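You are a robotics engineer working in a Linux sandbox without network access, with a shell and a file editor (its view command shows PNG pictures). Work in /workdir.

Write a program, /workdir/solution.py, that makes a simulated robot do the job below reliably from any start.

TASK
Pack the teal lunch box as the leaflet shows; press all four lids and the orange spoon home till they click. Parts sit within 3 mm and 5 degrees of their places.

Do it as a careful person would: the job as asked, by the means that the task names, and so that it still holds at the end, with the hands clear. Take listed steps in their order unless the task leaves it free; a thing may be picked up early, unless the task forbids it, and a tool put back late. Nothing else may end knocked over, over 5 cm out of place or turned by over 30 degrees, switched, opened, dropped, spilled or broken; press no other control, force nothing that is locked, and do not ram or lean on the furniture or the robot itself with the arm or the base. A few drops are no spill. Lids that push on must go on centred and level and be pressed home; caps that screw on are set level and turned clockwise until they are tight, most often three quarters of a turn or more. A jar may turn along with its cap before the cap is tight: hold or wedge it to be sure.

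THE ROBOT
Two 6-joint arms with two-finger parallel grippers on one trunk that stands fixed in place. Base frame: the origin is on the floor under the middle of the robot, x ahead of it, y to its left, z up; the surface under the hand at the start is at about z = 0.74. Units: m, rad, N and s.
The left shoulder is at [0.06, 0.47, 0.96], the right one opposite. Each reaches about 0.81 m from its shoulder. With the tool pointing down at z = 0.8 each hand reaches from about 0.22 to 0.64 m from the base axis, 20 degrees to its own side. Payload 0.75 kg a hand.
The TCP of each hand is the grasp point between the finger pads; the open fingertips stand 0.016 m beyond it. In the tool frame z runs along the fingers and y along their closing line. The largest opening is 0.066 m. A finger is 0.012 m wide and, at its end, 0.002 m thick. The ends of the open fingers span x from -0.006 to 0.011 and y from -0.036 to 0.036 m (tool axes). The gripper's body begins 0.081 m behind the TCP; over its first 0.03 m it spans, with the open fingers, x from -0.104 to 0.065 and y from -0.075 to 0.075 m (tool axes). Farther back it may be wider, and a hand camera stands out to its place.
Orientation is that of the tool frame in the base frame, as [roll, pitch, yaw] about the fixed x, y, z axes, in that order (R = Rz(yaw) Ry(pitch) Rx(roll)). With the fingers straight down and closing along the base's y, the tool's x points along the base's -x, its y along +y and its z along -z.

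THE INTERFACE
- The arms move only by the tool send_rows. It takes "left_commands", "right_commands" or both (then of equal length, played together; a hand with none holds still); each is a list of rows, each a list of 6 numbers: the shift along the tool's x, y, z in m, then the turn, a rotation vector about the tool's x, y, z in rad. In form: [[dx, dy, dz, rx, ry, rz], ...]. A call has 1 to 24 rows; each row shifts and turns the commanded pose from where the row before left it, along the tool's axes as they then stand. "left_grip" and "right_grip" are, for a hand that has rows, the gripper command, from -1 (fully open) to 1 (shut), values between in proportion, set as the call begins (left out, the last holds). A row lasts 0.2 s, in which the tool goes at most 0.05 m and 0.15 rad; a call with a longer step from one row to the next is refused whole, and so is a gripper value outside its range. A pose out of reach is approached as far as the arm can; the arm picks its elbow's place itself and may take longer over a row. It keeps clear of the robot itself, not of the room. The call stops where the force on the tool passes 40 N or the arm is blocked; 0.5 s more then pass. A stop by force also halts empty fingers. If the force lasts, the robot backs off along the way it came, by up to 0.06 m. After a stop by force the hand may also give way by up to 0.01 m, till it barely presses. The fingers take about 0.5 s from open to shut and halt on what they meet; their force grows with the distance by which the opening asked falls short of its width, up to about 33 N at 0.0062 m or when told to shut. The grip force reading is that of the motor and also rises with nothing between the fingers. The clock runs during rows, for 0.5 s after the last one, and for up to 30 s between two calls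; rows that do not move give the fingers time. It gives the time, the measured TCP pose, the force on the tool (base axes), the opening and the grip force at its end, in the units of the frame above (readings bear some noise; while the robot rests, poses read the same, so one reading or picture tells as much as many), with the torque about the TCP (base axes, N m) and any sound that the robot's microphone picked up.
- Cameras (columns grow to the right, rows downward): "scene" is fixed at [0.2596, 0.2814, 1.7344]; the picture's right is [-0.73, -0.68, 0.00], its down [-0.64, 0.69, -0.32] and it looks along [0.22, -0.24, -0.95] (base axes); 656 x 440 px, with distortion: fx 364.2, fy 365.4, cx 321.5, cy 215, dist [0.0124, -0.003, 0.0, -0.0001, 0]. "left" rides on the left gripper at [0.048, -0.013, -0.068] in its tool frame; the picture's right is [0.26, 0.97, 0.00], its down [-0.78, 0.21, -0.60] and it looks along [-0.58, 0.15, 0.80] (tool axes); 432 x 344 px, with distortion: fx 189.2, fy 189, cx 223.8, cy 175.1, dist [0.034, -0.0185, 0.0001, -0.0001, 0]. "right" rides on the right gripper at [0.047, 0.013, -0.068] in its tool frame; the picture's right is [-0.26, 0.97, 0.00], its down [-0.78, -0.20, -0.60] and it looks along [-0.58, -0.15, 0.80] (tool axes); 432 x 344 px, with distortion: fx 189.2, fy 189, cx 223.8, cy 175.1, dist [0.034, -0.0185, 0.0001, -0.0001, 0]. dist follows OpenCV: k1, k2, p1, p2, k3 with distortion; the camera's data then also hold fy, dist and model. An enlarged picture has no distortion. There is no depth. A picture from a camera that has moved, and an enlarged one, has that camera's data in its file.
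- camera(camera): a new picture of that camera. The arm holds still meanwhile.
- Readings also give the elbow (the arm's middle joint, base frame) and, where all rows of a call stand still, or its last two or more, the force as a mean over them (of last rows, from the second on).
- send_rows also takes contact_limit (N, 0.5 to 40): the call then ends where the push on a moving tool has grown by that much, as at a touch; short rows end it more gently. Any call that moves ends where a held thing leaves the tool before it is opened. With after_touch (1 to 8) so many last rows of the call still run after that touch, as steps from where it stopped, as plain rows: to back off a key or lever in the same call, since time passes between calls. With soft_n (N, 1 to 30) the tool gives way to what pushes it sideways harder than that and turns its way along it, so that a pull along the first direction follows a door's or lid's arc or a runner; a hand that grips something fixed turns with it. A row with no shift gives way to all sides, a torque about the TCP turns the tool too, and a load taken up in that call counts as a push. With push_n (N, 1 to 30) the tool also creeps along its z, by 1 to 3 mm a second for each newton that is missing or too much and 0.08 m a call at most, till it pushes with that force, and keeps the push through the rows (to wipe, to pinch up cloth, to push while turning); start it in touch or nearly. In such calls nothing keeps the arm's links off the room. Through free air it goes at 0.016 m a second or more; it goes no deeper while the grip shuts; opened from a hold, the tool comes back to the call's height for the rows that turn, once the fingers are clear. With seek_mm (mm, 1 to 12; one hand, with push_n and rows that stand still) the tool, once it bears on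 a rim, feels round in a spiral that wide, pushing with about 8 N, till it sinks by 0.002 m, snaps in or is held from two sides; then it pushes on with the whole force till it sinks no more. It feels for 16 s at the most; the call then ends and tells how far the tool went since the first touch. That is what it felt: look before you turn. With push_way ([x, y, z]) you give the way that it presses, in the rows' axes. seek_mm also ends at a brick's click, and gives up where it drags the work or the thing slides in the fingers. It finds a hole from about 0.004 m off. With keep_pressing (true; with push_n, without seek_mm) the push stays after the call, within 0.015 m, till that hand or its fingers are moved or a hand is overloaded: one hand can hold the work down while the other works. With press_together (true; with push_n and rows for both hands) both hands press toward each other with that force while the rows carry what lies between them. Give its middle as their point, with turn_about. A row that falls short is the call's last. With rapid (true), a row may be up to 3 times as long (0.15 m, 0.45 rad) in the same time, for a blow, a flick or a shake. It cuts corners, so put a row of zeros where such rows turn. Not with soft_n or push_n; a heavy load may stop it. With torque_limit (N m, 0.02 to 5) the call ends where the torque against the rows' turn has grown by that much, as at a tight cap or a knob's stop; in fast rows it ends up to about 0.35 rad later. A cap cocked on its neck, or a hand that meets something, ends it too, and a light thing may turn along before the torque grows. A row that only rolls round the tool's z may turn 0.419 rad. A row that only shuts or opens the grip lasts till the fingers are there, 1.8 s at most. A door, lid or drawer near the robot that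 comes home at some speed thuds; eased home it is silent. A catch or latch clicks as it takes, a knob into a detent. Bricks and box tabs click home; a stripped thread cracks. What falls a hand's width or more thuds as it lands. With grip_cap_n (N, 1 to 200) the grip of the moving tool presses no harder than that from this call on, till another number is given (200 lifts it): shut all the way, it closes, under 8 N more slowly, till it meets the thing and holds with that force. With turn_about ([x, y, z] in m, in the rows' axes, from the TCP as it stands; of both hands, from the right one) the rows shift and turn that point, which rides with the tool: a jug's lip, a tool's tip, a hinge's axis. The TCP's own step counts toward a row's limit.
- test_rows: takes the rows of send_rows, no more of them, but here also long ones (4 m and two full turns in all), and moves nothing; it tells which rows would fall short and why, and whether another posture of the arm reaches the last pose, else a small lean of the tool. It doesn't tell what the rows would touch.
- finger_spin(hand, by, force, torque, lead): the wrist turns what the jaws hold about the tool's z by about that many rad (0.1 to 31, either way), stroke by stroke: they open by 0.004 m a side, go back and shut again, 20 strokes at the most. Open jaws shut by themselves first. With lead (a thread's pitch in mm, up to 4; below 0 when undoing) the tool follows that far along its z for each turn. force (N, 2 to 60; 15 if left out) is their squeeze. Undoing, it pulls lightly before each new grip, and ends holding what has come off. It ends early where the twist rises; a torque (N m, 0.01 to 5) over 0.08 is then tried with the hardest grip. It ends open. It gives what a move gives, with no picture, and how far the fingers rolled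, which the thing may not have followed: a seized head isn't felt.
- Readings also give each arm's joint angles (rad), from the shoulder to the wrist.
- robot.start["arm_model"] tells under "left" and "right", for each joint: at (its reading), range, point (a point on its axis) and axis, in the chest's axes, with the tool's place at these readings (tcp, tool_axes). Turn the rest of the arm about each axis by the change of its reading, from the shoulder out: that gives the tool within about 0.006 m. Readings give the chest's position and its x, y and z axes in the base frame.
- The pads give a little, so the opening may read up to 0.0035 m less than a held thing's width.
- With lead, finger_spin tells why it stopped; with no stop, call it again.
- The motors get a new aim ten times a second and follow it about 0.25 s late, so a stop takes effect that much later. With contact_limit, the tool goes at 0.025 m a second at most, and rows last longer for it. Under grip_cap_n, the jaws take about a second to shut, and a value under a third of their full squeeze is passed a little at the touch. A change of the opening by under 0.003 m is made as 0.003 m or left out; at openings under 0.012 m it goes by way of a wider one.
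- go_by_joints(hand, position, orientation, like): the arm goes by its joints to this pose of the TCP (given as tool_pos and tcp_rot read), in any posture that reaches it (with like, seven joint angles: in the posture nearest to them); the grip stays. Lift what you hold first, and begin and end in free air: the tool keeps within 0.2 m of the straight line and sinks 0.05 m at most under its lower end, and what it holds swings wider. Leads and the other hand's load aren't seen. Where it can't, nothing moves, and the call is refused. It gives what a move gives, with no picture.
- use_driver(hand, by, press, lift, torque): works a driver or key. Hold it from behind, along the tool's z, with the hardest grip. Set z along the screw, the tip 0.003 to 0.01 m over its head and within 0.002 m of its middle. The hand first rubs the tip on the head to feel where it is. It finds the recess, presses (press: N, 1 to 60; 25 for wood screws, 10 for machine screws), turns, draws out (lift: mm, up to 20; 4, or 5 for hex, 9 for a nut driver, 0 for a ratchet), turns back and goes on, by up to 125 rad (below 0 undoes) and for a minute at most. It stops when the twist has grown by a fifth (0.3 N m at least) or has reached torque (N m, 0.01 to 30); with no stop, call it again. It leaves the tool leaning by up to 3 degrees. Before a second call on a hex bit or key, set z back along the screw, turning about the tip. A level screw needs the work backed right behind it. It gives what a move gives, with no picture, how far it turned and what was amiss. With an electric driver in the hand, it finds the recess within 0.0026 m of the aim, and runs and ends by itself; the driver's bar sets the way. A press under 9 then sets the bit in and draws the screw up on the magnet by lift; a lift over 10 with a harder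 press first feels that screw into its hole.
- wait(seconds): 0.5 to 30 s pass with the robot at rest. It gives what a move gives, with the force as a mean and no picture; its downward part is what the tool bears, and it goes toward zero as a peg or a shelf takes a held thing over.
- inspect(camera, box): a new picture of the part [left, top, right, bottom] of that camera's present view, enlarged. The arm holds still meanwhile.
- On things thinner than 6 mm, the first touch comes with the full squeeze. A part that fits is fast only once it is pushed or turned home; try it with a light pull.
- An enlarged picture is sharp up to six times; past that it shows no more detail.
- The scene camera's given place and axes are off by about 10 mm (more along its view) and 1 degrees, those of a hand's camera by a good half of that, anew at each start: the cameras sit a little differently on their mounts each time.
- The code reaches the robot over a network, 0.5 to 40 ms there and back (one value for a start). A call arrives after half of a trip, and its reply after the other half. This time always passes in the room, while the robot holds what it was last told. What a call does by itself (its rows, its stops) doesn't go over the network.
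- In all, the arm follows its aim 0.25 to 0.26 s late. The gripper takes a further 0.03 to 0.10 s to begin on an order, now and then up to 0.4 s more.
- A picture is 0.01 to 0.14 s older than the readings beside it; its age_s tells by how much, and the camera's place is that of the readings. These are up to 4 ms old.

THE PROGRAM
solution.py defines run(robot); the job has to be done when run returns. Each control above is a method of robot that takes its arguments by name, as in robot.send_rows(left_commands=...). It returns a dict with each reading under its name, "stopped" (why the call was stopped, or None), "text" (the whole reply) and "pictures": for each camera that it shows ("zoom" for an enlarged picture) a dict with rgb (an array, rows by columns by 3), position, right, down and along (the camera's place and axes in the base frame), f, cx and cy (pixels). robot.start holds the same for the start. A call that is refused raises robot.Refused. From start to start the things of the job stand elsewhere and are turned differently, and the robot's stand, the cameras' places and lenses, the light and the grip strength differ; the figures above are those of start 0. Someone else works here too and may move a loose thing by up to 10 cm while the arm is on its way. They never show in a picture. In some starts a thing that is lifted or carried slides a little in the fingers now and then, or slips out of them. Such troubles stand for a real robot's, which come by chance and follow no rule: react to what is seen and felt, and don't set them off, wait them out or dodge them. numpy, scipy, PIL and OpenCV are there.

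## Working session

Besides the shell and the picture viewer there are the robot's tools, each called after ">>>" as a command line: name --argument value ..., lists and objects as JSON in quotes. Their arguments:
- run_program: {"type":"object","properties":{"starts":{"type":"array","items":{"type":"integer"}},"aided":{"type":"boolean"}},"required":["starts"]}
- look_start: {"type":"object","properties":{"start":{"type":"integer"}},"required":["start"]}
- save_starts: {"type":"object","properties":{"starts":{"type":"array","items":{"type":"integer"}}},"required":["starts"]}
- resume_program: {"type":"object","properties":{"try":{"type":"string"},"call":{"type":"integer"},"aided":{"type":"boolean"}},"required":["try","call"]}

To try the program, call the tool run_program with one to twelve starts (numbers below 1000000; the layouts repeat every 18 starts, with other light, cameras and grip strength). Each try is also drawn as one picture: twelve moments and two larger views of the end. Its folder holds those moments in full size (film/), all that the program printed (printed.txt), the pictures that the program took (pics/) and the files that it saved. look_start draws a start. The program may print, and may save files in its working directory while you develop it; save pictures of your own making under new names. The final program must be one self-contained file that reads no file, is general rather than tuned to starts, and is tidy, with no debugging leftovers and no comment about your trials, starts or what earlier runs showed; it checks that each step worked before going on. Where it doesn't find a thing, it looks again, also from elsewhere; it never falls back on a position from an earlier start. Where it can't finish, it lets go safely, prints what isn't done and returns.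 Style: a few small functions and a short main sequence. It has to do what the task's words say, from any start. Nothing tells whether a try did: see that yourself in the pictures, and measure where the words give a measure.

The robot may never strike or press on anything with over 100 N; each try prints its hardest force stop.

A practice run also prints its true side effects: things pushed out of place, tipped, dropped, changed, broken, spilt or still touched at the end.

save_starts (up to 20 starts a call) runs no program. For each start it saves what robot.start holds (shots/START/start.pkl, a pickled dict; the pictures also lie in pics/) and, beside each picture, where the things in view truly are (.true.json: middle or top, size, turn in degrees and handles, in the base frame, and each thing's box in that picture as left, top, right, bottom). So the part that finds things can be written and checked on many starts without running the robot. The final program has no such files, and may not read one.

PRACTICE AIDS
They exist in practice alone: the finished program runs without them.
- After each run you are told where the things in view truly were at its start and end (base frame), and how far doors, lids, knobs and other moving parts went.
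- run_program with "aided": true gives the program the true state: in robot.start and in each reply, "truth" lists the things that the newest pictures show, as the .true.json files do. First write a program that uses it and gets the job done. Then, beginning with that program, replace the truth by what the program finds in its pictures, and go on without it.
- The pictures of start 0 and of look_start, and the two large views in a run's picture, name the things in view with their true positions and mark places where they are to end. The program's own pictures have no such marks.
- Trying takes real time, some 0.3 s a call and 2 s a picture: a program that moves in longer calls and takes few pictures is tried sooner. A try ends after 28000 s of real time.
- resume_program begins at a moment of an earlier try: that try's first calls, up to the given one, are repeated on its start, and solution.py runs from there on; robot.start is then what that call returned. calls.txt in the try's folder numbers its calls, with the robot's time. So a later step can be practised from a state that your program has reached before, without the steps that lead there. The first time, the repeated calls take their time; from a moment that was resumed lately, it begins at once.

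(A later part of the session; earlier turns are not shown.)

```bash
cd /workdir; cat src/10_basics.py src/40_arm.py
```

```text
"""Packs the teal lunch box as its leaflet shows.

The hand cameras fit the outlines of known shapes to their pictures. This keeps one map of all things and tells where
each hand truly is in it. One hand fetches a part and puts it in while the other one watches.
"""
from collections import namedtuple
from contextlib import suppress
from dataclasses import astuple, dataclass, replace
from itertools import combinations, product, takewhile

import cv2
import numpy as np
from scipy.spatial import ConvexHull
from scipy.spatial.transform import Rotation

MM = 0.001
DEG = np.pi / 180
TABLE = 0.74
inv = np.linalg.inv
norm = np.linalg.norm


class Trouble(Exception):
    """A step did not work."""


class BadHold(Trouble):
    """A thing has to be set down and taken anew."""


# ---------------------------------------------------------------- poses

def turn(vector):
    return cv2.Rodrigues(np.array(vector, float))[0]


def about_x(angle):
    return turn((angle, 0, 0))


def about_y(angle):
    return turn((0, angle, 0))


def about_z(angle):
    return turn((0, 0, angle))


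def pose(position=(0, 0, 0), rotation=np.eye(3)):
    matrix = np.eye(4)
    matrix[:3, :3], matrix[:3, 3] = rotation, position
    return matrix


def flat(x, y, z, yaw=0.0):
    return pose((x, y, z), about_z(yaw))


def raised(matrix, height):
    return pose((0, 0, height)) @ matrix


def at(x=0, y=0, z=0, yaw=0, tilt=0):
    """A pose given in mm and degrees."""
    return pose(np.array([x, y, z]) * MM, about_z(yaw * DEG) @ about_y(tilt * DEG))


def about(point, rotation):
    return pose(point - rotation @ point, rotation)


def yaw_of(matrix):
    return np.arctan2(matrix[1, 0] - matrix[0, 1], matrix[0, 0] + matrix[1, 1])


def wrap(angle, period=2 * np.pi):
    return (angle + period / 2) % period - period / 2


def apply(matrix, points):
    return np.asarray(points) @ matrix[:3, :3].T + matrix[:3, 3]


def apply_each(matrices, points):
    return points @ matrices[..., :3, :3].swapaxes(-1, -2) + matrices[..., None, :3, 3]


def offset(a, b):
    """Shift and turn, in the outer axes, that lead from pose a to pose b."""
    return np.concatenate([b[:3, 3] - a[:3, 3], Rotation.from_matrix(b[:3, :3] @ a[:3, :3].T).as_rotvec()])


def moved(a, step):
    return pose(a[:3, 3] + step[:3], turn(step[3:]) @ a[:3, :3])


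def spread(*values):
    """Three lengths in mm and three angles in degrees, in m and rad."""
    return np.array(values, float) * np.repeat([MM, DEG], 3)


def grid(reaches, steps):
    """Points about the origin, so far along each axis and so far apart."""
    axes = [np.arange(-(reach // step), reach // step + 1) * step for reach, step in np.broadcast(reaches, steps)]
    return np.stack(np.meshgrid(*axes), -1).reshape(-1, len(axes))


class Frame:
    """A pose, in the room or in a parent frame."""

    found = True

    def __init__(self, local, parent=None):
        self.local, self.parent = local, parent

    @property
    def pose(self):
        return self.local if self.parent is None else self.parent.pose @ self.local

    def chain(self):
        return [self] + (self.parent.chain() if self.parent else [])

    def attach(self, parent):
        self.local, self.parent = (inv(parent.pose) @ self.pose if parent else self.pose), parent


# ---------------------------------------------------------------- arms and hands

FAST, GENTLE, SLOW = 0.2, 0.06, 0.025  # m/s
TIP = np.array([3.8, 0, 16]) * MM  # the point between the fingertips
WIDE_OPEN = 65.9 * MM
ARM_JOINTS = np.array([1, 1, 1, 0, 0, 0])
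WRIST_BAND = 0.009  # the wrist moves in jerks of about this size
UNFIT = 40  # a plan that costs this much can't be carried out


class Link:
    """The robot's controls, with a count of the clicks that it has heard."""

    def __init__(self, robot):
        self.robot, self.start, self.clicks = robot, robot.start, 0

    def call(self, control, **arguments):
        try:
            reply = getattr(self.robot, control)(**arguments)
        except self.robot.Refused as refusal:
            raise Trouble(f"the robot refused: {refusal}") from refusal
        self.clicks += any(sound in str(reply.get("heard")) for sound in ("snap", "click"))
        return reply


class Arm:
    """Kinematics of one arm, and moves that allow for the sag and the friction of its joints. Poses are as read."""

    STIFFNESS = np.array([43, 230, 180, 12, 60, 10])
    SAG = np.array([0, 46, 19, 100, 90, 0]) * 1e-3  # how far the weight turns each joint, for each metre of its lever
    FRICTION = np.array([4.7, 0, 9.5, 5, 4.5, 5]) * 1e-3  # how far each joint trails its aim; the shoulder by a share of its sag
    TRIM = np.array([14, 22, 36, 16, 16, 16]) * 1e-3  # how much may be learnt on top of these

    def __init__(self, robot, side):
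        self.robot, self.side, self.sign = robot, side, 1 if side == "right" else -1
        model = robot.start["arm_model"][side]
        shoulder, elbow, wrist = np.array(model["point"])[[1, 3, 5]]
        self.shoulder = shoulder + robot.start["chest position"]
        self.upper, self.fore, self.length = norm(elbow - shoulder), norm(wrist - elbow), norm(model["tcp"] - wrist)
        self.bend = np.arctan2(norm((elbow - shoulder)[:2]), (elbow - shoulder)[2]) - model["at"][1]
        self.limits = np.delete(model["range"], 2, axis=0).T
        self.trim = np.zeros((2, 6))
        self.note(robot.start)
        self.command = self.read

    def note(self, reply):
        """Takes the joint angles from both kinds of reading."""
        joints = np.delete(reply[self.side + "_joint angles"], 2)
        tool = pose(reply[self.side + "_tool_pos"], Rotation.from_euler("xyz", reply[self.side + "_tcp_rot"]).as_matrix())
        weights = np.repeat([3, 0.6], 3)
        slopes = self.jacobian(joints) * weights[:, None]
        self.q = joints + np.linalg.solve(slopes.T @ slopes + np.eye(6), slopes.T @ (weights * offset(self.forward(joints), tool)))
        self.read, self.width = self.forward(self.q), reply[self.side + "_grip_width"]

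    def forward(self, q):
        base = about_z(self.sign * q[0])
        upper, fore = base @ about_y(q[1] + self.bend), base @ about_y(q[1] + q[2])
        tool = fore @ about_z(self.sign * q[3]) @ about_y(q[4]) @ about_z(self.sign * q[5])
        return pose(self.shoulder + self.upper * upper[:, 2] + self.fore * fore[:, 2] + self.length * tool[:, 2], tool)

    def jacobian(self, q, spot=(0, 0, 0)):
        """How a spot on the tool shifts and turns with each joint."""
        here, *near = (self.forward(q + step) @ pose(spot) for step in 1e-5 * np.eye(7, 6, -1))
        return np.array([offset(here, there) for there in near]).T / 1e-5

    def solve(self, tool):
        """Joint angles for a tool pose, with the arm stretched toward it if it is too far."""
        to_wrist = tool[:3, 3] - self.length * tool[:3, 2] - self.shoulder
        heading, distance = np.arctan2(to_wrist[1], to_wrist[0]), norm(to_wrist)
        slope = np.arctan2(norm(to_wrist[:2]), to_wrist[2])
        upper, fore = (np.arccos(min((a * a + distance ** 2 - b * b) / (2 * a * distance), 1))
                       for a, b in ((self.upper, self.fore), (self.fore, self.upper)))
        m = (about_z(heading) @ about_y(slope + fore)).T @ tool[:3, :3]
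        return np.array([self.sign * heading, slope - upper - self.bend, upper + fore + self.bend,
                         self.sign * np.arctan2(m[1, 2], m[0, 2]), np.arccos(min(m[2, 2], 1)),
                         self.sign * np.arctan2(m[2, 1], -m[2, 0])])

    def slack(self, q):
        """How far the joints stay from their ends, from a stretched arm and from a straight wrist."""
        return min((q - self.limits[0]).min(), (self.limits[1] - q).min(), (q[2] - self.bend - 0.12) / 2, q[4] - 0.15)

    def nearest(self, tool, bend=-np.inf):
        """Joint angles for a tool pose, which is drawn in as far as it is out of reach and raised till the wrist has a bend."""
        inward = pose(0.002 * (self.shoulder - tool[:3, 3]) * (1, 1, 0))
        for _ in range(150):
            q = self.solve(tool)
            too_far = q[1] > self.limits[1, 1] - 0.015 or q[2] < self.bend + 0.14
            if not too_far and q[4] * np.cos(q[3]) > bend:
                break
            tool = inward @ tool if too_far else raised(tool, 2 * MM)
        return q

    def way(self, start, goal, speed):
        """Joint angles, row by row, for a straight way on which the tool turns about the vertical as its wrist allows."""
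        shift, change = goal[:3, 3] - start[:3, 3], goal[:3, :3] @ start[:3, :3].T
        short, bend = yaw_of(change), min(0.35, *(q[4] * np.cos(q[3]) for q in map(self.nearest, (start, goal)))) - 0.03
        tilt, ways = Rotation.from_matrix(about_z(-short) @ change).as_rotvec(), []
        for spin in (short, short - np.copysign(2 * np.pi, short))[:1 + (abs(short) > 0.05)]:
            count = int(max(norm(shift), 0.3 * (abs(spin) + norm(tilt))) / (0.2 * speed)) + 1
            steps = np.r_[0.5, np.ones(count - 1), 0.5] if speed > SLOW else np.ones(count)
            ways.append([self.nearest(pose(start[:3, 3] + s * shift, about_z(s * spin) @ turn(s * tilt) @ start[:3, :3]), bend)
                         for s in np.cumsum(steps) / count])
        return min(ways, key=lambda way: np.abs(np.diff([self.solve(start)] + way, axis=0)).sum())

    def send(self, aims, **options):
        """Commands these joint angles, row by row."""
        rows = []
        for aim in aims:
            step = offset(self.command, self.forward(np.clip(aim, self.limits[0] + 0.004, self.limits[1] - 0.004)))
            parts = int(max(norm(step[:3]) / 0.049, norm(step[3:]) / 0.148)) + 1
            for _ in range(parts):
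                rows.append((step.reshape(2, 3) @ self.command[:3, :3] / parts).ravel().tolist())
                self.command = moved(self.command, step / parts)
        for first in range(0, len(rows), 24):
            reply = self.robot.call("send_rows", **{self.side + "_commands": rows[first:first + 24]}, **options)
            self.note(reply)
            if reply["stopped"] or "out of reach" in reply["text"]:
                self.restart()
                raise Trouble(f"the {self.side} arm fell short: {reply['stopped'] or 'out of reach'}")

    def restart(self):
        """Commands a known pose that keeps the tool where it is, with the arm in its usual posture: the sum of many rows drifts."""
        q, self.command = self.solve(self.read), self.read
        aim = self.forward(np.clip(q + self.leads(q).mean(0), self.limits[0] + 0.01, self.limits[1] - 0.01))
        goal = {"position": aim[:3, 3].tolist(), "orientation": Rotation.from_matrix(aim[:3, :3]).as_euler("xyz").tolist()}
        with suppress(Trouble):
            self.note(self.robot.call("go_by_joints", hand=self.side, like=np.insert(q, 2, 0).tolist(), **goal))
            self.command = aim

    def leads(self, q):
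        """By how much its aim has to lead each joint against weight and friction: as it falls, and as it rises."""
        sag = self.SAG * self.jacobian(q, (-0.01, 0, -0.1))[2]
        return sag + np.outer((-1, 1), self.FRICTION + (0, 0.6 * abs(sag[1]), 0, 0, 0, 0)) + self.trim

    def aims(self, way):
        """For each step of a way, aims that lead the joints by what they need to turn in that sense; and the last senses.

        Where the shoulder or the elbow turns back in a slow move, its friction is first taken up gently.
        """
        steps, aim, last, sense = [], self.solve(self.command), self.q, np.zeros(6)
        for q in way:
            step = (q - last) * (np.abs(q - last) > 0.001)
            sense = np.where(step != 0, np.sign(step), sense)
            lead = np.choose(sense > 0, self.leads(q))
            slack = np.where(sense != 0, last + lead - aim, 0)
            gently = np.abs(slack[1:3]).max() > 0.014 and np.abs(step[:3]).max() < 0.025
            steps.append([aim + share * slack for share in (0.4, 0.75, 1) if gently] + [np.where(sense != 0, q + lead, aim)])
            aim, last = steps[-1][-1], last + step
        return steps, sense

    def steady(self, way, spot, wrist, band):
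        """The way of a spot on the tool, with a wrist that keeps its angles while they are within band of the right ones."""
        slopes, steadied = self.jacobian(way[-1], spot)[:3, :3], []
        for q in way:
            wrist = np.clip(wrist, q[3:] - band, q[3:] + band)
            arm, place = q[:3], apply(self.forward(q), spot)
            for _ in range(3):
                arm = arm + np.linalg.solve(slopes, place - apply(self.forward(np.r_[arm, wrist]), spot))
                arm[2] = max(arm[2], self.bend + 0.1)
            steadied.append(np.r_[arm, wrist])
        return np.array(steadied)

    def swoop(self, top, goal, spot, wrist):
        """Comes down from top to goal with the wrist at these angles, and learns the other joints' leads from how it ends."""
        descent = [self.nearest(top)] + self.way(top, goal, SLOW)
        for _ in range(3):
            wrong = np.abs(wrist - self.q[3:]) > WRIST_BAND
            if wrong.any() or norm((apply(self.read, spot) - apply(top, spot))[:2]) > 4 * MM:
                way = self.way(self.read, top, GENTLE)
                way.append(self.steady(descent[:1], spot, np.where(wrong, wrist, self.q[3:]), np.inf)[0])
                self.follow(np.vstack([self.steady(way[:-1], spot, self.q[3:], 0.06), way[-1]]), learn=np.r_[0, 0, 0, wrong])
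        ascent, descent = (self.steady(way, spot, self.q[3:], np.inf) for way in (self.way(self.read, top, GENTLE), descent))
        way = np.vstack([ascent, descent[[0, 0, 0]], descent])
        if abs(descent[-1, 0] - self.q[0]) < 0.0006:
            way[:, 0] = self.q[0]
        else:
            way[len(ascent):, 0] = descent[-1, 0]
            way[len(ascent):len(ascent) + 3, 0] -= (0.014, 0.014, 0.007)
        self.follow(way, learn=ARM_JOINTS)

    def follow(self, way, learn=0):
        """Goes along a way. The joints to learn adapt their leads to how they end."""
        steps, sense = self.aims(way)
        self.send(sum(steps, []) + steps[-1][-1:])
        change = 0.7 * learn * np.clip(way[-1] - self.q, -self.TRIM / 2, self.TRIM / 2) * np.array([sense < 0, sense > 0])
        change[:, 1:3] = change[:, 1:3].sum(0)  # the arm's weight shifts both leads of the shoulder and the elbow alike
        self.trim = np.clip(self.trim + change, -self.TRIM, self.TRIM)

    def relax(self):
        """Takes all strain off the tool where it stands."""
        self.send(np.linspace(self.solve(self.command), self.q + self.leads(self.q).mean(0), 4)[1:])

    def press(self, force, spot):
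        """Presses down with a spot on the tool, harder and harder, till something clicks or gives way."""
        lag = -self.jacobian(self.q, spot)[2] / self.STIFFNESS
        start, clicks, height = self.q + self.leads(self.q).mean(0), self.robot.clicks, apply(self.read, spot)[2]
        try:
            for newtons in np.arange(4, force + 1, 4):
                self.send([start + (newtons - 2) * lag, start + newtons * lag])
                if self.robot.clicks > clicks or apply(self.read, spot)[2] < height - 18 * MM:
                    break
        except Trouble:
            pass  # the robot's own limit on force has ended the push
        self.relax()


class Eye:
    """A camera on a tool, whose pose in the map is in some doubt, from 0 to 1."""

    def mount(self, robot, side, tool):
        self.robot, self.side, self.lens, self.load = robot, side, robot.start["pictures"][side], None
        axes = Rotation.from_matrix(np.transpose([self.lens[key] for key in ("right", "down", "along")])).as_matrix()
        place = pose(self.lens["position"], axes)
        self.tool = tool or Frame(place)
        self.camera = Frame(inv(self.tool.pose) @ place, self.tool)

    def picture(self, points=None):
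        """A picture of the whole view, or of the part of it that shows these points."""
        whole = Picture(self.lens, self.camera)
        size, middle = whole.size, whole.size / 2
        if points is not None:
            pixels = np.clip(whole.project(points)[0], 0, size)
            size = size * np.clip(((np.ptp(pixels, axis=0) + 10 + 24 * self.doubt) / size).max(), 0.25, 1)
            middle = np.clip((pixels.min(0) + pixels.max(0)) / 2, size / 2, whole.size - size / 2)
        box = np.round(np.r_[middle - size / 2, middle + size / 2]).astype(int).tolist()
        return Picture(self.robot.call("inspect", camera=self.side, box=box)["pictures"]["zoom"], self.camera)


class Overhead(Eye):
    """The fixed camera above the table."""

    def __init__(self, robot):
        self.mount(robot, "scene", None)
        self.doubt, self.fingers = 1, []

    def spread(self):
        return spread(4, 4, 12, 0.25, 0.25, 0.8) * (0.2 + self.doubt)

    def trust(self, doubt):
        self.doubt = doubt


class Hand(Arm, Eye):
    """An arm with its gripper and camera. Poses are those of the map: the bias is what the readings lack."""

    OPENINGS = (0, 4, 15.8, 33.1, 50, 65.9), (1, 0.9, 0.5, 0, -0.5, -1)
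    CAMERA_SIDES = np.array([(60, 25, -90), (60, -25, -90)]) * MM
    PLATFORM_EDGE = np.array([0.177, 0, 0.855])  # the camera stays ahead of it or above it

    def __init__(self, robot, side):
        self.memories, self.tool = [(np.eye(4), np.zeros(6), 1.0)], Frame(np.eye(4))  # readings with their bias and its doubt
        self.fingers, self.palm = [Body("finger", finger_shape(way)) for way in (1, -1)], Body("palm", palm_shape())
        self.parts = self.fingers + [self.palm]
        self.edges = [np.vstack([piece.edges(spacing) for piece in part.pieces])
                      for part, spacing in zip(self.parts, (4 * MM, 4 * MM, 12 * MM))]
        for part in self.parts:
            part.parent = self.tool
        self.forearm = Body("forearm", forearm_shape())
        super().__init__(robot, side)
        self.mount(robot, side, self.tool)

    def note(self, reply):
        super().note(reply)
        self.bias, self.doubt = self.recall(self.read)
        self.tool.local = moved(self.read, self.bias)
        for finger, way in zip(self.fingers, (1, -1)):
            finger.local = pose((0, way * self.width / 2, 0))
        axes = about_z(self.sign * self.q[0]) @ about_y(self.q[1] + self.q[2] + np.pi)
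        self.forearm.local = pose(apply(self.tool.pose, (0, 0, -self.length)), axes)

    def recall(self, tool):
        """The bias that was seen nearest to a tool pose, and the doubt in it."""
        readings, biases, doubts = map(np.array, zip(*self.memories))
        doubts += 4 * norm((readings - tool)[:, :3, 3], axis=1) + 0.5 * norm((readings - tool)[:, :3, :3], axis=(1, 2))
        return biases[doubts.argmin()], min(doubts.min(), 1)

    def spread(self):
        """How far off the tool's pose may be."""
        return spread(8, 8, 8, 1.8, 1.8, 1.8) * (0.12 + self.doubt)

    def trust(self, doubt):
        """Takes the tool's fitted pose as true, with some doubt left. What was seen before counts for less."""
        self.bias, self.doubt = offset(self.read, self.tool.local), doubt
        self.memories = [(read, bias, max(old, 0.4, doubt) + 0.002) for read, bias, old in self.memories]
        self.memories.append((self.read, self.bias, doubt))

    def reading(self, tool):
        return moved(tool, -self.recall(moved(tool, -self.bias))[0])

    def hull(self, width=None):
        """Points all over the gripper and its load, in the tool's axes."""
        half = (0, (self.width if width is None else width) / 2, 0)
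        parts = [self.edges[0] + half, self.edges[1] - half, self.edges[2]]
        if self.load and width is None:
            parts += [apply(self.load.local, piece.edges(4 * MM)) for piece in self.load.pieces if piece.planes is not None]
        return np.vstack(parts)

    def strain(self, tools, fine=True):
        """What it costs to take each of these tool poses: little, unless the arm is stretched, the wrist straight or wound up,
        or the camera close to the robot's platform. For fine work, a stretched arm counts for more.
        """
        tools = pose(-self.bias[:3]) @ tools
        to_wrist = tools[..., :3, 3] - self.length * tools[..., :3, 2] - self.shoulder
        distance, span = norm(to_wrist[..., :2], axis=-1), norm(to_wrist, axis=-1)
        roll, lean = ((to_wrist[..., :2] * tools[..., :2, axis]).sum(-1) / distance for axis in (0, 2))
        roll /= norm(tools[..., :2, 0], axis=-1)
        fore = np.arccos(np.minimum((self.fore ** 2 + span ** 2 - self.upper ** 2) / (2 * self.fore * span), 1))
        bend = np.arctan2(-lean, -tools[..., 2, 2]) + np.pi - np.arctan2(distance, to_wrist[..., 2]) - fore
        room = (apply_each(tools, self.CAMERA_SIDES) - self.PLATFORM_EDGE)[..., ::2].max(-1).min(-1)
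        excesses = (distance - 0.535) / 0.025, (distance - 0.566) / 0.006 * fine, (0.5 - bend) / 0.1, (0.025 - room) / 0.007
        unfit = (distance > 0.59) | (roll > 0.85) | (bend < 0.2) | (room < 0.004)
        return (np.maximum(excesses, 0) ** 2).sum(0) + 0.3 * (1 + roll) + UNFIT * unfit

    def route(self, goals, speed):
        stops = [self.read] + [self.reading(goal) for goal in goals]
        return [self.way(start, goal, speed) for start, goal in zip(stops, stops[1:])]

    def go(self, *goals, speed=GENTLE):
        self.follow(sum(self.route(goals, speed), []))

    def approach(self, top, goal, onward, spot, play):
        """Comes down on goal the same slow way again and again, till a spot on the tool ends within play of its place.

        The wrist is already set for the onward pose, so that it need not move on the way there.
        """
        for _ in range(4):
            self.swoop(self.reading(top), self.reading(goal), spot, self.nearest(self.reading(onward))[3:])
            if self.miss(goal, spot) < play:
                break
        if self.miss(goal, spot) > 7 * MM:
            raise BadHold(f"the {self.side} hand does not get to where it should")

    def miss(self, goal, spot):
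        """How far a spot on the tool lies from where it would with the tool at goal. Height counts for less."""
        return norm((apply(self.tool.pose, spot) - apply(goal, spot)) * (1, 1, 0.3))

    def lower(self, spot, *goals):
        """Brings a spot on the tool down through the goals in short stages. Tells whether nothing held it up."""
        stages = [stage for way in self.route(goals, SLOW) for stage in np.array_split(way, (len(way) + 1) // 2)]
        still = np.abs(stages[-1][-1] - self.q)[3:].max() < 3.5 * WRIST_BAND
        way = self.steady(np.vstack(stages), spot, self.q[3:], np.inf if still else 1.5 * WRIST_BAND)
        way[:, 0] = np.where(np.maximum.accumulate(np.abs(way[:, 0] - self.q[0])) < 0.002, self.q[0], way[:, 0])
        steps, slopes, trim = self.aims(way)[0], self.jacobian(way[-1], spot)[:3, :3], np.zeros(3)
        for stage in stages:
            self.send([aim + np.r_[np.linalg.solve(slopes, trim), 0, 0, 0] for _ in stage for aim in steps.pop(0)])
            miss = apply(self.forward(stage[-1]), spot) - apply(self.read, spot)
            if miss[2] < -5 * MM:
                return False
            trim = np.clip(trim + 0.6 * miss, -3 * MM, 3 * MM)
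        return True

    def wriggle(self, spot, goal, sway):
        """Takes a spot on the tool a short way down, while the arm's turn and the wrist's bend sway it to and fro."""
        way = self.steady(np.linspace(self.q, self.nearest(self.reading(goal)), 21)[1:], spot, self.q[3:], np.inf)
        swing = np.linalg.solve(self.jacobian(self.q, spot)[:2, [0, 4]], sway[:2])
        way[:, [0, 4]] += np.outer(np.sin(np.arange(1, 21) * np.pi / 4), swing)
        self.follow(way)

    def shift(self, goal, spot):
        """Takes a spot on the tool a short way, with a still wrist."""
        self.follow(self.steady(self.route([goal], SLOW)[0], spot, self.q[3:], np.inf))

    def holds(self, width):
        return max(width - 5 * MM, 0.9 * MM) < self.width < width + 4 * MM

    def grip(self, width, squeeze=200):
        order = float(np.interp(width / MM, *self.OPENINGS))
        self.send([self.solve(self.command)] * (3 if squeeze > 8 else 9), grip_cap_n=squeeze, **{self.side + "_grip": order})

    def view(self, spot, distance, elevation, aside=0):
        """The tool pose from which the camera sees spot clear of the fingers, drawn toward the shoulder if need be."""
        x, y, _ = spot - self.shoulder
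        eye = spot - distance * about_z(np.arctan2(y, x) + aside * DEG) @ about_y(elevation * DEG)[:, 0]
        for _ in range(30):
            x, y, z = spot - eye
            rotation = about_z(np.arctan2(y, x)) @ about_y(np.pi / 2 + np.arctan2(-z, np.hypot(x, y)) + 17 * DEG)
            tool = pose(eye - rotation @ self.camera.local[:3, 3], rotation)
            if self.slack(self.solve(self.reading(tool))) > 0.15:
                break
            eye = eye + 0.04 * (self.shoulder + (0.2, 0, 0.15) - eye)
        return tool

    def find_mount(self):
        """Finds from the empty fingers how the camera sits on the gripper. Tells whether they showed well enough."""
        picture = self.picture()
        guess, lines = Guess({self.camera: spread(5, 5, 5, 0.4, 0.4, 0.4)}), trace(picture, self.fingers, self.parts, spacing=2)
        shifts, _ = best_shifts([(picture, lines, 1)], grid([15 * MM] * 3, 1.2 * MM), 3)
        self.camera.local = pose(-shifts[0] @ self.tool.pose[:3, :3]) @ self.camera.local
        found = min(match.share for match in fit([picture], self.fingers, self.parts, guess).values()) > 0.55
        if not found:
            guess.undo()
        return found
```

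```bash
cd /workdir; ./tr 037 2>&1 | head -80; cat dev/w.py | head -80
```

```text
== 037_start100 [712 1103 2225] 395 yellow pot lid|is not where it was; 712 The lunch box is packed and closed.|; 
== 037_start102 [801 1300 2506] 233 red salsa pot|the fingers did not get down to the red salsa pot; 508 foil burrito|lay against something, and has to be laid flat first; 674 mandarin|has slid in the fingers; 801 The lunch box is packed and closed.|; 
== 037_start103 [705 1187 2414] 705 The lunch box is packed and closed.|; 
== 037_start105 [770 1268 2343] 488 foil burrito|lay against something, and has to be laid flat first; 770 The lunch box is packed and closed.|; 
== 037_start90 [786 1265 2392] 310 green pot lid|is not where it was; 691 lunch box lid|did not go down on to its seat; 786 The lunch box is packed and closed.|; 
== 037_start92 [800 1302 2428] 127 short divider|did not go down on to its seat; 579 blue ice pack|its place can't be reached as it is held; 800 The lunch box is packed and closed.|; 
== 037_start93 [753 1197 2265] 692 orange spoon|did not go down on to its seat; 715 orange spoon|did not go down on to its seat; 753 The lunch box is packed and closed.|; 
== 037_start94 [980 1634 2802] 649 mandarin|has slid in the fingers; 650 mandarin|its place can't be reached as it is held; 659 mandarin|has slid in the fingers; 734 mandarin|has slid in the fingers; 735 mandarin|its place can't be reached as it is held; 866 lunch box lid|did not go down on to its seat; 980 The lunch box is packed and closed.|; 
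== 037_start95 [761 1232 2282] 345 green pot lid|did not go down on to its seat; 761 The lunch box is packed and closed.|; 
== 037_start97 [638 1028 2082] 174 short divider|did not go down on to its seat; 193 short divider|did not go down on to its seat; 524 foil burrito|the held thing left the to; 543 foil burrito|no grip reaches both the thing and its place; 571 foil burrito|no grip reaches both the thing and its place; 595 foil burrito|out of reach; 600 foil burrito|out of reach; 605 foil burrito|out of reach; 610 foil burrito|out of reach; 615 foil burrito|out of reach; 620 foil burrito|out of reach; 625 foil burrito|out of reach; 630 foil burrito|out of reach; 635 foil burrito|out of reach; 635 Giving up|could not be packed.; 638 Not done|foil burrito, foil burrito, blue ice pack, mandarin, lunch box lid, orange spoon; 
== 037_start98 [772 1229 2324] 508 foil burrito|lay against something, and has to be laid flat first; 772 Not done|foil burrito; 
== 037_start99 [954 1699 2869] 521 foil burrito|lay against something, and has to be laid flat first; 588 foil burrito|has slid in the fingers; 601 foil burrito|has slid in the fingers; 954 The lunch box is packed and closed.|; 
# offline helpers on top of the real sources
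import sys, glob, pickle, time, json, os
sys.path.insert(0, '/workdir/dev')
from sheet import load, pic, mosaic, sheet
for f in sorted(glob.glob('/workdir/src/*.py')): exec(compile(open(f).read(), f, 'exec'))
exec(open('/workdir/dev/rec.py').read().replace("open('log.txt', 'w')", "sys.stdout").replace('def run(', 'def run_('))
def given(p): return pose(p['position'], Rotation.from_matrix(np.array([p['right'], p['down'], p['along']]).T).as_matrix())
draw = overlay
def ms(M): return ' '.join(f'{short(b.name)}:{m.share:.2f}/{m.count}' for b, m in M.items() if m.count)
def eul(m): return f'{apply(m, TIP) / MM} {Rotation.from_matrix(m[:3, :3] @ about_y(np.pi)).as_euler("yxz") / DEG}'
def true_bench(s):
    """a bench with the map filled from the truth of a saved start"""
    class F: start = pickle.load(open(f'/workdir/shots/{s}/start.pkl', 'rb'))
    tr = json.load(open(glob.glob(f'/workdir/shots/{s}/pics/*scene.true.json')[0])); tr = tr if isinstance(tr, list) else tr.get('things', tr)
    b = Bench(F); jobs = list_jobs(b); tr = list(tr)
    for t in b.kit[:]:
        x = next(x for x in tr if x['name'] == t.name); tr.remove(x)
        t.local = flat(*x['centre'][:2], TABLE + .004 * (t is not b.box), x['yaw'] * DEG); t.found = True
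    tray = b.add('tray', tray_shape(268, 'dark'), 180); tray.local = jobs[0].thing.local @ at(0, -83, -4)
    board = b.add('board', tray_shape(228, 'wood'), 180)
    pots = np.mean([j.thing.pose[:3, 3] for j in jobs[3:6]], 0); P = sorted((j.thing.pose[:2, 3] for j in jobs[3:6]), key=lambda p: p[1]); y = np.arctan2(*(P[2] - P[0])[::-1]) + np.pi
    board.local = flat(*pots[:2], TABLE, y) @ at(0, -133)
    for t, w, i in ((tray, 268, -1), (board, 228, 1)):
        t.found = True; u = b.add('surroundings', surroundings_shape(w, i)); u.parent, u.found = t, True
    b.trays = [board, tray]
    return b, jobs
class Replay:
    """the looks of a run, with the map as it stood before each"""
    def __init__(s, run):
        s.L = pickle.load(open(f'/workdir/runs/{run}/log.pkl', 'rb')); s.S = pickle.load(open(f'/workdir/runs/{run}/states.pkl', 'rb'))
    def at(s, n, which=0):
        global TAP
        e = [x for x in s.S if x[0] == n][which]; st = e[-1]
        class F: start = s.L[0][2]
        b = Bench(F); jobs = list_jobs(b)
        for nm in st['names'][len(b.kit):]:
            if nm == 'surroundings': b.add(nm, surroundings_shape(*((228, 1) if b.kit[-1].name == 'board' else (268, -1))))
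            else: b.add(nm, tray_shape(*((228, 'wood') if nm == 'board' else (268, 'dark'))), 180)
        fr = b.kit + [f for h in (*b.hands, b.overhead) for f in (h.tool, h.camera)]; b.overhead.doubt = st.get('over', 1); b.trays = [t for t in b.kit if t.name in ('board', 'tray')]
        for h, d in zip(b.hands, st['hands']):
            h.__dict__.update(d); h.load = b.kit[d['load']] if d['load'] is not None else None; h.read = h.forward(h.q); h.forearm.local = d.get('arm', h.forearm.local)
            for f, w in zip(h.fingers, (1, -1)): f.local = pose((0, w * h.width / 2, 0))
        for f, (l, p, fo) in zip(fr, st['frames']): f.local, f.parent, f.found = l, fr[p] if p is not None else None, fo
        P = {}
        for side in e[2]:
            h = getattr(b, side.replace('scene', 'overhead')); r = [x[2] for x in s.L[:n] if x[0] == 'inspect' and x[1]['camera'] == side][-1]; P[h] = Picture(r['pictures']['zoom'], h.camera)
        class T: truth = ([x[2]['truth'] for x in s.L[:n] if x[2].get('truth')] or [[]])[-1]; log = []; time = 0
        TAP = T
        focus = b.kit[e[3]] if len(e) > 5 and e[3] is not None else None
        return b, jobs, P, focus, {b.kit[k]: v for k, v in e[-2].items()}
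def views(b, P, k=2): return [overlay(p, b.things() + h.fingers, b.scene(), k) for h, p in P.items()]
def save(ims, cols=2):
    w = min(864, 1728 // cols); ims = [cv2.resize(i, (w, w * 688 // 864), interpolation=cv2.INTER_AREA) for i in ims]
    while len(ims) % cols: ims.append(ims[0] * 0)
    cv2.imwrite('/workdir/pics/a.png', np.vstack([np.hstack(ims[i:i + cols]) for i in range(0, len(ims), cols)])[..., ::-1])
def track(run, lo, hi, side, spot=TIP, frame=None):
    """the read pose after each call, against the first, in the box's axes"""
    R = Replay(run); n = max(x[0] for x in R.S if x[0] <= lo); b = R.at(n, -1)[0]; h = getattr(b, side); A = b.box.pose[:3, :3]; first = None
    if h.load is not None and spot is TIP: spot = apply(h.load.local, h.load.middle)
    for i in range(lo - 1, hi):
        nm, kw, r, _ = R.L[i]
        if side + '_tool_pos' not in r: continue
        Arm.note(h, r); m = h.read @ pose(spot)
        if first is None: first = m; q0 = h.q
        o = offset(first, m); print(i + 1, nm[:4], len(kw.get(side + '_commands', [])), o[:3] @ A / MM, o[3:] @ A / DEG, 'dq', np.round((h.q - q0) * 1000).astype(int), 'F', np.array(r[side + '_force']) @ A, round(r[side + '_grip_width'] / MM, 1), r.get('heard') or '')
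def follow(run, lo, hi, side, name, near=None):
    """the true pose of a thing in the box after each call, beside the read fingertips"""
    L = pickle.load(open(f'/workdir/runs/{run}/log.pkl', 'rb')); first = None; box = None
    for i in range(hi):
        nm, kw, r, _ = L[i]; T = r.get('truth') or []
        box = next((x for x in T if x['name'] == 'teal lunch box'), box)
        if i < lo - 1 or nm != 'send_rows': continue
        B = flat(*box['centre'][:2], TABLE, box['yaw'] * DEG); A = B[:3, :3]
        tip = apply(pose(r[side + '_tool_pos'], Rotation.from_euler('xyz', r[side + '_tcp_rot']).as_matrix()), TIP)
        if first is None: first = tip
        c = sorted((x for x in T if x['name'] == name), key=lambda x: norm(tip[:2] - x['centre'][:2]))[:1]
        print(i + 1, len(kw.get(side + '_commands', [])), 'tip', (tip - first) @ A / MM, 'w %.1f' % (r[side + '_grip_width'] / MM), 'F', np.array(r[side + '_force']) @ A, *[f"thing {apply(inv(B), x['centre']) / MM} {x['yaw'] - box['yaw']:.0f} t{x.get('tilt')}" for x in c], 'box', box['centre'][:2])
def joints(run, lo, hi, side):
    """commanded and read joints, call by call"""
    R = Replay(run); e = max((x for x in R.S if x[0] <= lo), key=lambda x: x[0]); n = e[0]; b = R.at(n, -1)[0]; h = getattr(b, side); cmd = h.command; q0 = h.q; print('trim', (h.trim * 1000).round().astype(int).tolist(), 'q', q0)
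```

```bash
cd /workdir; grep -l "has slid" runs/03[3-7]_*/printed.txt; cat lg | head -60
```

```text
#!/usr/bin/env python3
# lg RUN [from to] [-v]: compact log
import sys,re
a=[x for x in sys.argv[1:] if x[0]!='-']; v='-v' in sys.argv; q='-q' in sys.argv
lo,hi=(int(a[1]),int(a[2])) if len(a)>2 else (16,10**9)
cur=''; out=[]; n=0
def rnd(t): return re.sub(r'\s+',' ',re.sub(r'-?\d+\.\d*',lambda m:('%.1f'%float(m.group())).replace('-0.0','0').replace('.0','') if ':' not in t[max(0,m.start()-1):m.start()] else m.group()[1:],t)).replace('[ ','[').replace(' ]',']')
for l in open(f'/workdir/runs/{a[0]}/log.txt'):
    m=re.match(r'\[(\d+) (\d+) \d+\] (.*)',l)
    if not m:
        if lo<=n<=hi: print(l.rstrip()[:200])
        continue
    n,t=int(m.group(1)),m.group(3).strip()
    w=t.split()
    if 'stops so far' in t and 'stopped' not in t and 'heard' not in t: continue
    if w[0] in('fetch','deliver','tamp'): cur=''.join(x[:3] for x in w[1:])
    if not lo<=n<=hi or (w[0] in('choose_grip','choose_seat','choose_stand','seek') and '->' not in t): continue
    if q and w[0] in('look','in','swoop','grip','choose_seat','deliver','seek'): continue
    if w[0]=='swoop':
        if not v: continue
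    if w[0]=='grip' and not v and w[2]!='0.0': continue
    if w[0]=='look': t=' '.join(x for x in w if ':' not in x or x.startswith(('teal',cur or 'teal')))
    if w[0]=='in' and not v: t=t[t.index('in box'):]; t='   '+re.sub(r'true \[.*?\] yaw \S+ ','',t)
    print(n,rnd(t)[:260])
```

```bash
cd /workdir; grep -n "has slid" runs/0[23]*_*/log.txt | cut -c1-160 | head -60; ./lg 037_start94 640 652 -v
```

```text
runs/026_start114/log.txt:347:[354 644 893] TROUBLE green pot lid: the green pot lid has slid in the fingers
runs/026_start117/log.txt:717:[832 1597 2247] TROUBLE lunch box lid: the lunch box lid has slid in the fingers
runs/034_start58/log.txt:501:[558 916 1125] TROUBLE foil burrito: the foil burrito has slid in the fingers
runs/034_start58/log.txt:511:[563 926 1142] TROUBLE foil burrito: the foil burrito has slid in the fingers
runs/034_start71/log.txt:432:[468 747 911] TROUBLE foil burrito: the foil burrito has slid in the fingers
runs/036_start73/log.txt:363:[386 629 918] TROUBLE red pot lid: the red pot lid has slid in the fingers
runs/037_start102/log.txt:621:[674 1127 2259] TROUBLE mandarin: the mandarin has slid in the fingers
runs/037_start94/log.txt:581:[649 1063 2028] TROUBLE mandarin: the mandarin has slid in the fingers
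runs/037_start94/log.txt:600:[659 1081 2064] TROUBLE mandarin: the mandarin has slid in the fingers
runs/037_start94/log.txt:666:[734 1212 2271] TROUBLE mandarin: the mandarin has slid in the fingers
runs/037_start99/log.txt:522:[588 1038 1952] TROUBLE foil burrito: the foil burrito has slid in the fingers
runs/037_start99/log.txt:540:[601 1062 2000] TROUBLE foil burrito: the foil burrito has slid in the fingers
640 swoop 2 [-0.8 -0.5 -0.7 -3.3 -2.1 0.6] dq [2.6 -8.2 8.8]
642 look l [0.3 1.1 -0.7 -0.5 -0.4 -0.1] r [0.1 -0.1 -0.1 0 0.1 0] tealunbox:.82/161 man:.77/124
642 in hand [7.4 -0.4 27.7] [-179.4 -12.5 179.9] in box [75.7 -31.9 59.1 3 -3.2 -29.3] true [74.8 -31.6 49] yaw -56 tilt [3] map-true [-0.4 -0.9 -0.4]
647 lower True [0.8 -0.1 0.3 -0.2 -0.5 0.2]
649 look l [-0.1 -1.1 0.7 0.5 0.4 0] r [0 -0.1 -0.1 0 -0.1 0] tealunbox:.74/100 man:.56/98
649 in hand [7.4 -0.4 27.7] [-179.4 -12.5 179.9] in box [76.4 -32.4 13.3 0.1 0.2 -29.8] true [77 -31.1 2] yaw -57 tilt [1] map-true [-0.5 -1.3 0.9]
649 SLID [0.6 0.1 -0.1 0.1 11.8 0]
649 look l [0.2 -0.4 0.1 0.1 0 0] r [-0.2 0.2 -0.1 0.1 0 0.1] tealunbox:.76/100 man:.61/98
649 in hand [8.3 -0.5 27.1] [-179.3 -24.5 180] in box [75.4 -32.1 13.9 3.3 12.1 -29.9] true [77 -31.1 2] yaw -57 tilt [1] map-true [1.9 -3 1.1]
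649 TROUBLE mandarin: the mandarin has slid in the fingers
650 deliver mandarin
650 TROUBLE mandarin: its place can't be reached as it is held
651 put_back mandarin
651 deliver mandarin
651 choose_seat -> (-120, np.float64(0)) cpu 0
```

```bash
cd /workdir; for x in "026_start114 354" "026_start117 832" "034_start58 558" "034_start58 563" "034_start71 468" "036_start73 386" "037_start102 674" "037_start94 659" "037_start94 734" "037_start99 588" "037_start99 601"; do set -- $x; echo "== $x"; ./lg $1 $2 $2 -v | cut -c1-200; done; grep -c SLID runs/03*_*/log.txt | grep -v ":0"
```

```text
== 026_start114 354
354 look l [-1.6 -1.1 0.1 0.3 -0.4 0] r [0.1 0 0.1 -0.1 0.1 0] tealunbox:.73/158 grepotlid:.53/96
354 in hand [4 -0.2 13.7] [178.6 -10.7 -179.9] in box [-71.2 45.3 90.6 0.4 0.5 90] true [-71.9 45 62] yaw 124 tilt [14] map-true [0.8 0.2 5.2]
354 SLID [-1.2 0 5.8 -0.4 -16.9 0]
354 look l [-0.1 -0.4 0 0 0.1 0] r [0.1 0.3 0 0.1 0 0] tealunbox:.74/153 grepotlid:.75/98
354 in hand [3 -0.2 19.1] [179.1 4.7 -179.9] in box [-71.4 47.3 85.6 12.7 -11.2 89] true [-71.9 45 62] yaw 124 tilt [14] map-true [0.6 0.8 0]
354 TROUBLE green pot lid: the green pot lid has slid in the fingers
== 026_start117 832
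832 look l [0 0 0 0 0 0] r [0 0.2 -0.1 0 0.2 -0.2] s [0 0 0 0 0 0] tealunbox:.55/43 lunboxlid:.69/470
832 in hand [6.4 0 29] [180 12.3 0.2] in box [1.8 0 60.1 -0.1 0.2 -0.1] true [2 0.1 45] yaw -0 tilt [0] map-true [-0.2 -0.1 -0.3]
832 SLID [0 0 0 0 0 -0.1]
832 look l [0 0 0 0 0 0] r [0.2 0.1 0.1 0 0.2 0] s [0 0 0 0 0 0] tealunbox:.47/45 lunboxlid:.71/470
832 in hand [6.4 0.1 29] [180 12.2 0.1] in box [1.7 -0.1 60.6 0.1 0.1 0.2] true [2 0.1 45] yaw -0 tilt [0] map-true [-0.3 -0.2 0.2]
832 TROUBLE lunch box lid: the lunch box lid has slid in the fingers
== 034_start58 558
558 look l [-1 -0.2 0.8 -0.1 0.2 0] r [0 0.1 0.1 0 0 0.1] tealunbox:.85/256 foibur:.76/66 foibur:.61/105
558 in hand [0.7 0 34] [-179.9 0.7 -179.8] in box [-49.9 -15 87.6 -0.3 -0.7 -0.5] true [-49.2 -15.6 76] yaw -0 tilt [1, 2] map-true [-0.9 0.7 0.7]
558 SLID [1.9 -0.1 -0.5 0 -0.8 0.3]
558 look l [-0.3 0.4 0.5 0 0 0] r [0.3 -0.4 -0.3 -0.1 0 -0.1] tealunbox:.85/256 foibur:.76/66 foibur:.61/105
558 in hand [0.7 0 34] [-179.9 0.8 -179.7] in box [-49.9 -15 87.6 -0.3 -0.9 -0.6] true [-49.2 -15.6 76] yaw -0 tilt [1, 2] map-true [-1 0.7 0.7]
558 TROUBLE foil burrito: the foil burrito has slid in the fingers
== 034_start58 563
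563 look l [0 0.2 0.1 -0.1 0 -0.1] r [0 -0.1 0 0 0 0] tealunbox:.82/258 foibur:.78/63 foibur:.64/104
563 in hand [0.5 0.1 34.2] [-179.8 0.9 -179.6] in box [-55.2 -10.1 88.9 0.3 0.1 -0.4] true [-54.3 -11.2 78] yaw -0 tilt [2, 2] map-true [-0.9 1 0]
563 SLID [1.9 -0.1 -0.5 0 -0.8 0.2]
563 look l [-0.2 0.4 0.3 0 0 0] r [0.3 -0.5 -0.3 -0.1 0 -0.1] tealunbox:.81/258 foibur:.78/63 foibur:.62/104
563 in hand [0.8 0.1 34.2] [-179.8 0.9 -179.6] in box [-55.5 -10.1 88.8 0.4 0.1 -0.4] true [-54.3 -11.2 78] yaw -0 tilt [2, 2] map-true [-1.1 1 -0.1]
563 TROUBLE foil burrito: the foil burrito has slid in the fingers
== 034_start71 468
468 look l [0.8 1.6 -2.9 0.3 -0.6 0.1] r [0 -0.2 -0.1 0.1 0.1 0] tealunbox:.88/94 foibur:.29/113 foibur:.65/36
468 in hand [2.4 -0.2 34.7] [-179.9 9.8 179.7] in box [-10.4 360.4 64.1 0.3 -0.2 0.3] true [-6.3 362.4 50] yaw -180 tilt [2, 36] map-true [-4.1 -2.2 3.2]
468 SLID [-13.1 0.2 1.9 0.1 -25.1 0.3]
468 look l [-0.1 0.8 -0.1 -0.2 0 -0.1] r [0.2 -0.4 0 0.1 0 0] tealunbox:.88/94 foibur:.59/103 foibur:.66/36
468 in hand [-10.5 0.3 37.5] [-179.8 36.8 -179.2] in box [1.3 361.8 59.2 -0.2 -27.3 -0.7] true [-6.3 362.4 50] yaw -180 tilt [2, 36] map-true [-0.6 -0.5 -3.7]
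468 TROUBLE foil burrito: the foil burrito has slid in the fingers
== 036_start73 386
386 look l [0.3 0.2 -0.4 0.1 0.1 0.1] r [-0.1 -0.1 -0.1 0 0 0] tealunbox:.81/191 redpotlid:.51/103
386 in hand [6.1 -0.4 20.5] [179 -12.8 -179.9] in box [-1.5 41.4 85.9 -1.4 0.7 60] true [-4.7 37.8 64] yaw 110 tilt [4] map-true [3.1 3.8 -1.5]
386 SLID [3.6 0.1 -2.9 1.4 -2.9 -0.2]
386 look l [0.1 0 -0.1 0 0 0] r [-0.1 0 0 0 0 0] tealunbox:.78/192 redpotlid:.73/105
386 in hand [9.8 -0.2 17.9] [177.1 -9.1 -179.8] in box [-3.7 37.9 87.7 -1.1 -3.6 59.7] true [-4.7 37.8 64] yaw 110 tilt [4] map-true [0.6 0 0.3]
386 TROUBLE red pot lid: the red pot lid has slid in the fingers
== 037_start102 674
674 look l [0.3 -0.5 -0.1 0.4 0.5 -0.2] r [-0.1 -0.1 0 0 0 0] tealunbox:.78/60 man:.41/84
674 in hand [6.9 0.7 30.8] [-179.9 -11 180] in box [77.2 -33.5 9.7 -0.5 0.4 -30.7] true [79 -35 -4] yaw -13 tilt [2] map-true [-1.7 1.6 3.3]
674 SLID [-3.3 -0.1 4.4 -0.1 -0.7 0]
674 look l [0 -0.1 -0.1 0 0.1 0] r [0 0.1 0 0 -0.1 0] tealunbox:.81/60 man:.66/92
674 in hand [3.8 0.6 34.9] [-179.8 -10 180] in box [80.3 -35.5 6.2 -0.7 -0.6 -30.7] true [79 -35 -4] yaw -13 tilt [2] map-true [1.2 -0.2 -0.2]
674 TROUBLE mandarin: the mandarin has slid in the fingers
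== 037_start94 659
659 look l [-0.6 -0.6 0.2 0.1 0.3 0.1] r [0.1 0.6 0.3 -0.1 0.1 0] tealunbox:.87/142 man:.60/94
659 in hand [10.6 -0.5 26.6] [-179.5 -22.6 -180] in box [-193.9 108.1 26.1 0.1 -0.6 -15.4] true [-192.8 107.1 15] yaw -43 tilt [10] map-true [-1.2 1 0.7]
659 SLID [-2.3 0.2 1.9 0.1 -7.1 -0.1]
659 look l [-0.1 0 -0.1 0 0.1 0] r [0 0.2 0 0 0 0] tealunbox:.86/142 man:.71/95
659 in hand [8.1 -0.2 28.6] [-179.8 -14.8 180] in box [-190.9 107.5 25.1 -1.3 -8.2 -15.3] true [-192.8 107.1 15] yaw -43 tilt [10] map-true [-0.7 1.1 -0.5]
659 TROUBLE mandarin: the mandarin has slid in the fingers
== 037_start94 734
734 look l [-0.2 -0.7 1 0.7 0.4 0.1] r [0 -0.1 -0.1 0 -0.1 0] tealunbox:.78/101 man:.57/105
734 in hand [8.2 -0.2 26.8] [-179.4 -14.3 179.9] in box [75.5 -32.8 14.2 -0.2 1.2 -30.4] true [75.8 -31.9 3] yaw -58 tilt [1] map-true [0.1 -1 0.8]
734 SLID [-0.9 0.2 1 0 6.5 0]
734 look l [0.1 -0.1 0.1 0 0 0.1] r [-0.2 0.1 -0.1 0.1 0 0] tealunbox:.76/102 man:.66/103
734 in hand [7.6 -0.1 27.3] [-179.3 -21 180] in box [75.8 -33 14.1 1.6 7.8 -30.4] true [75.8 -31.9 3] yaw -58 tilt [1] map-true [2.2 -2.3 0.5]
734 TROUBLE mandarin: the mandarin has slid in the fingers
== 037_start99 588
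588 look l [0 0 -0.2 0 0.1 0] r [0 0.1 0.1 0 0 0] tealunbox:.80/185 foibur:.55/109
588 in hand [3.1 0.2 34.4] [179.9 0.1 -179.9] in box [-52.8 -54.3 41.1 -0.2 -0.2 -179.9] true [-52.5 -53.8 30] yaw 0 tilt [2, 1] map-true [-0.2 -0.5 0.2]
588 SLID [3.3 0.1 -2.5 0.2 0.4 0.3]
588 look l [-0.1 -0.2 -0.1 0 -0.1 0] r [0.1 0.3 0.1 0 0.1 0] tealunbox:.79/183 foibur:.65/113
588 in hand [6.5 0.5 31.9] [179.7 -0.4 -179.3] in box [-49.3 -54.6 43.4 -0.7 -0.2 179.5] true [-52.5 -53.8 30] yaw 0 tilt [2, 1] map-true [3 -0.9 2.5]
588 TROUBLE foil burrito: the foil burrito has slid in the fingers
== 037_start99 601
601 look l [-0.1 -0.2 -0.2 0 0 0] r [0.1 0.2 -0.1 -0.1 0 0] tealunbox:.81/182 foibur:.57/110
601 in hand [3.9 0.2 33.7] [179.8 -0.9 -179.7] in box [-53.1 -54.3 40.5 0.5 -0.2 179.3] true [-53.5 -53.9 29] yaw -1 tilt [2, 2] map-true [0.5 -0.5 0.6]
601 SLID [2.9 0.2 -2.3 0.2 -0.3 0.1]
601 look l [0 -0.1 -0.1 0 -0.1 0] r [0 0.2 0 0 0.1 0] tealunbox:.81/181 foibur:.65/113
601 in hand [6.8 0.5 31.5] [179.6 -0.7 -179.4] in box [-50.2 -54.7 42.5 0.9 -0.6 179.1] true [-53.5 -53.9 29] yaw -1 tilt [2, 2] map-true [3.5 -0.9 2.6]
601 TROUBLE foil burrito: the foil burrito has slid in the fingers
runs/034_start58/log.txt:2
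runs/034_start71/log.txt:1
runs/036_start73/log.txt:1
runs/037_start102/log.txt:1
runs/037_start94/log.txt:3
runs/037_start99/log.txt:2
```

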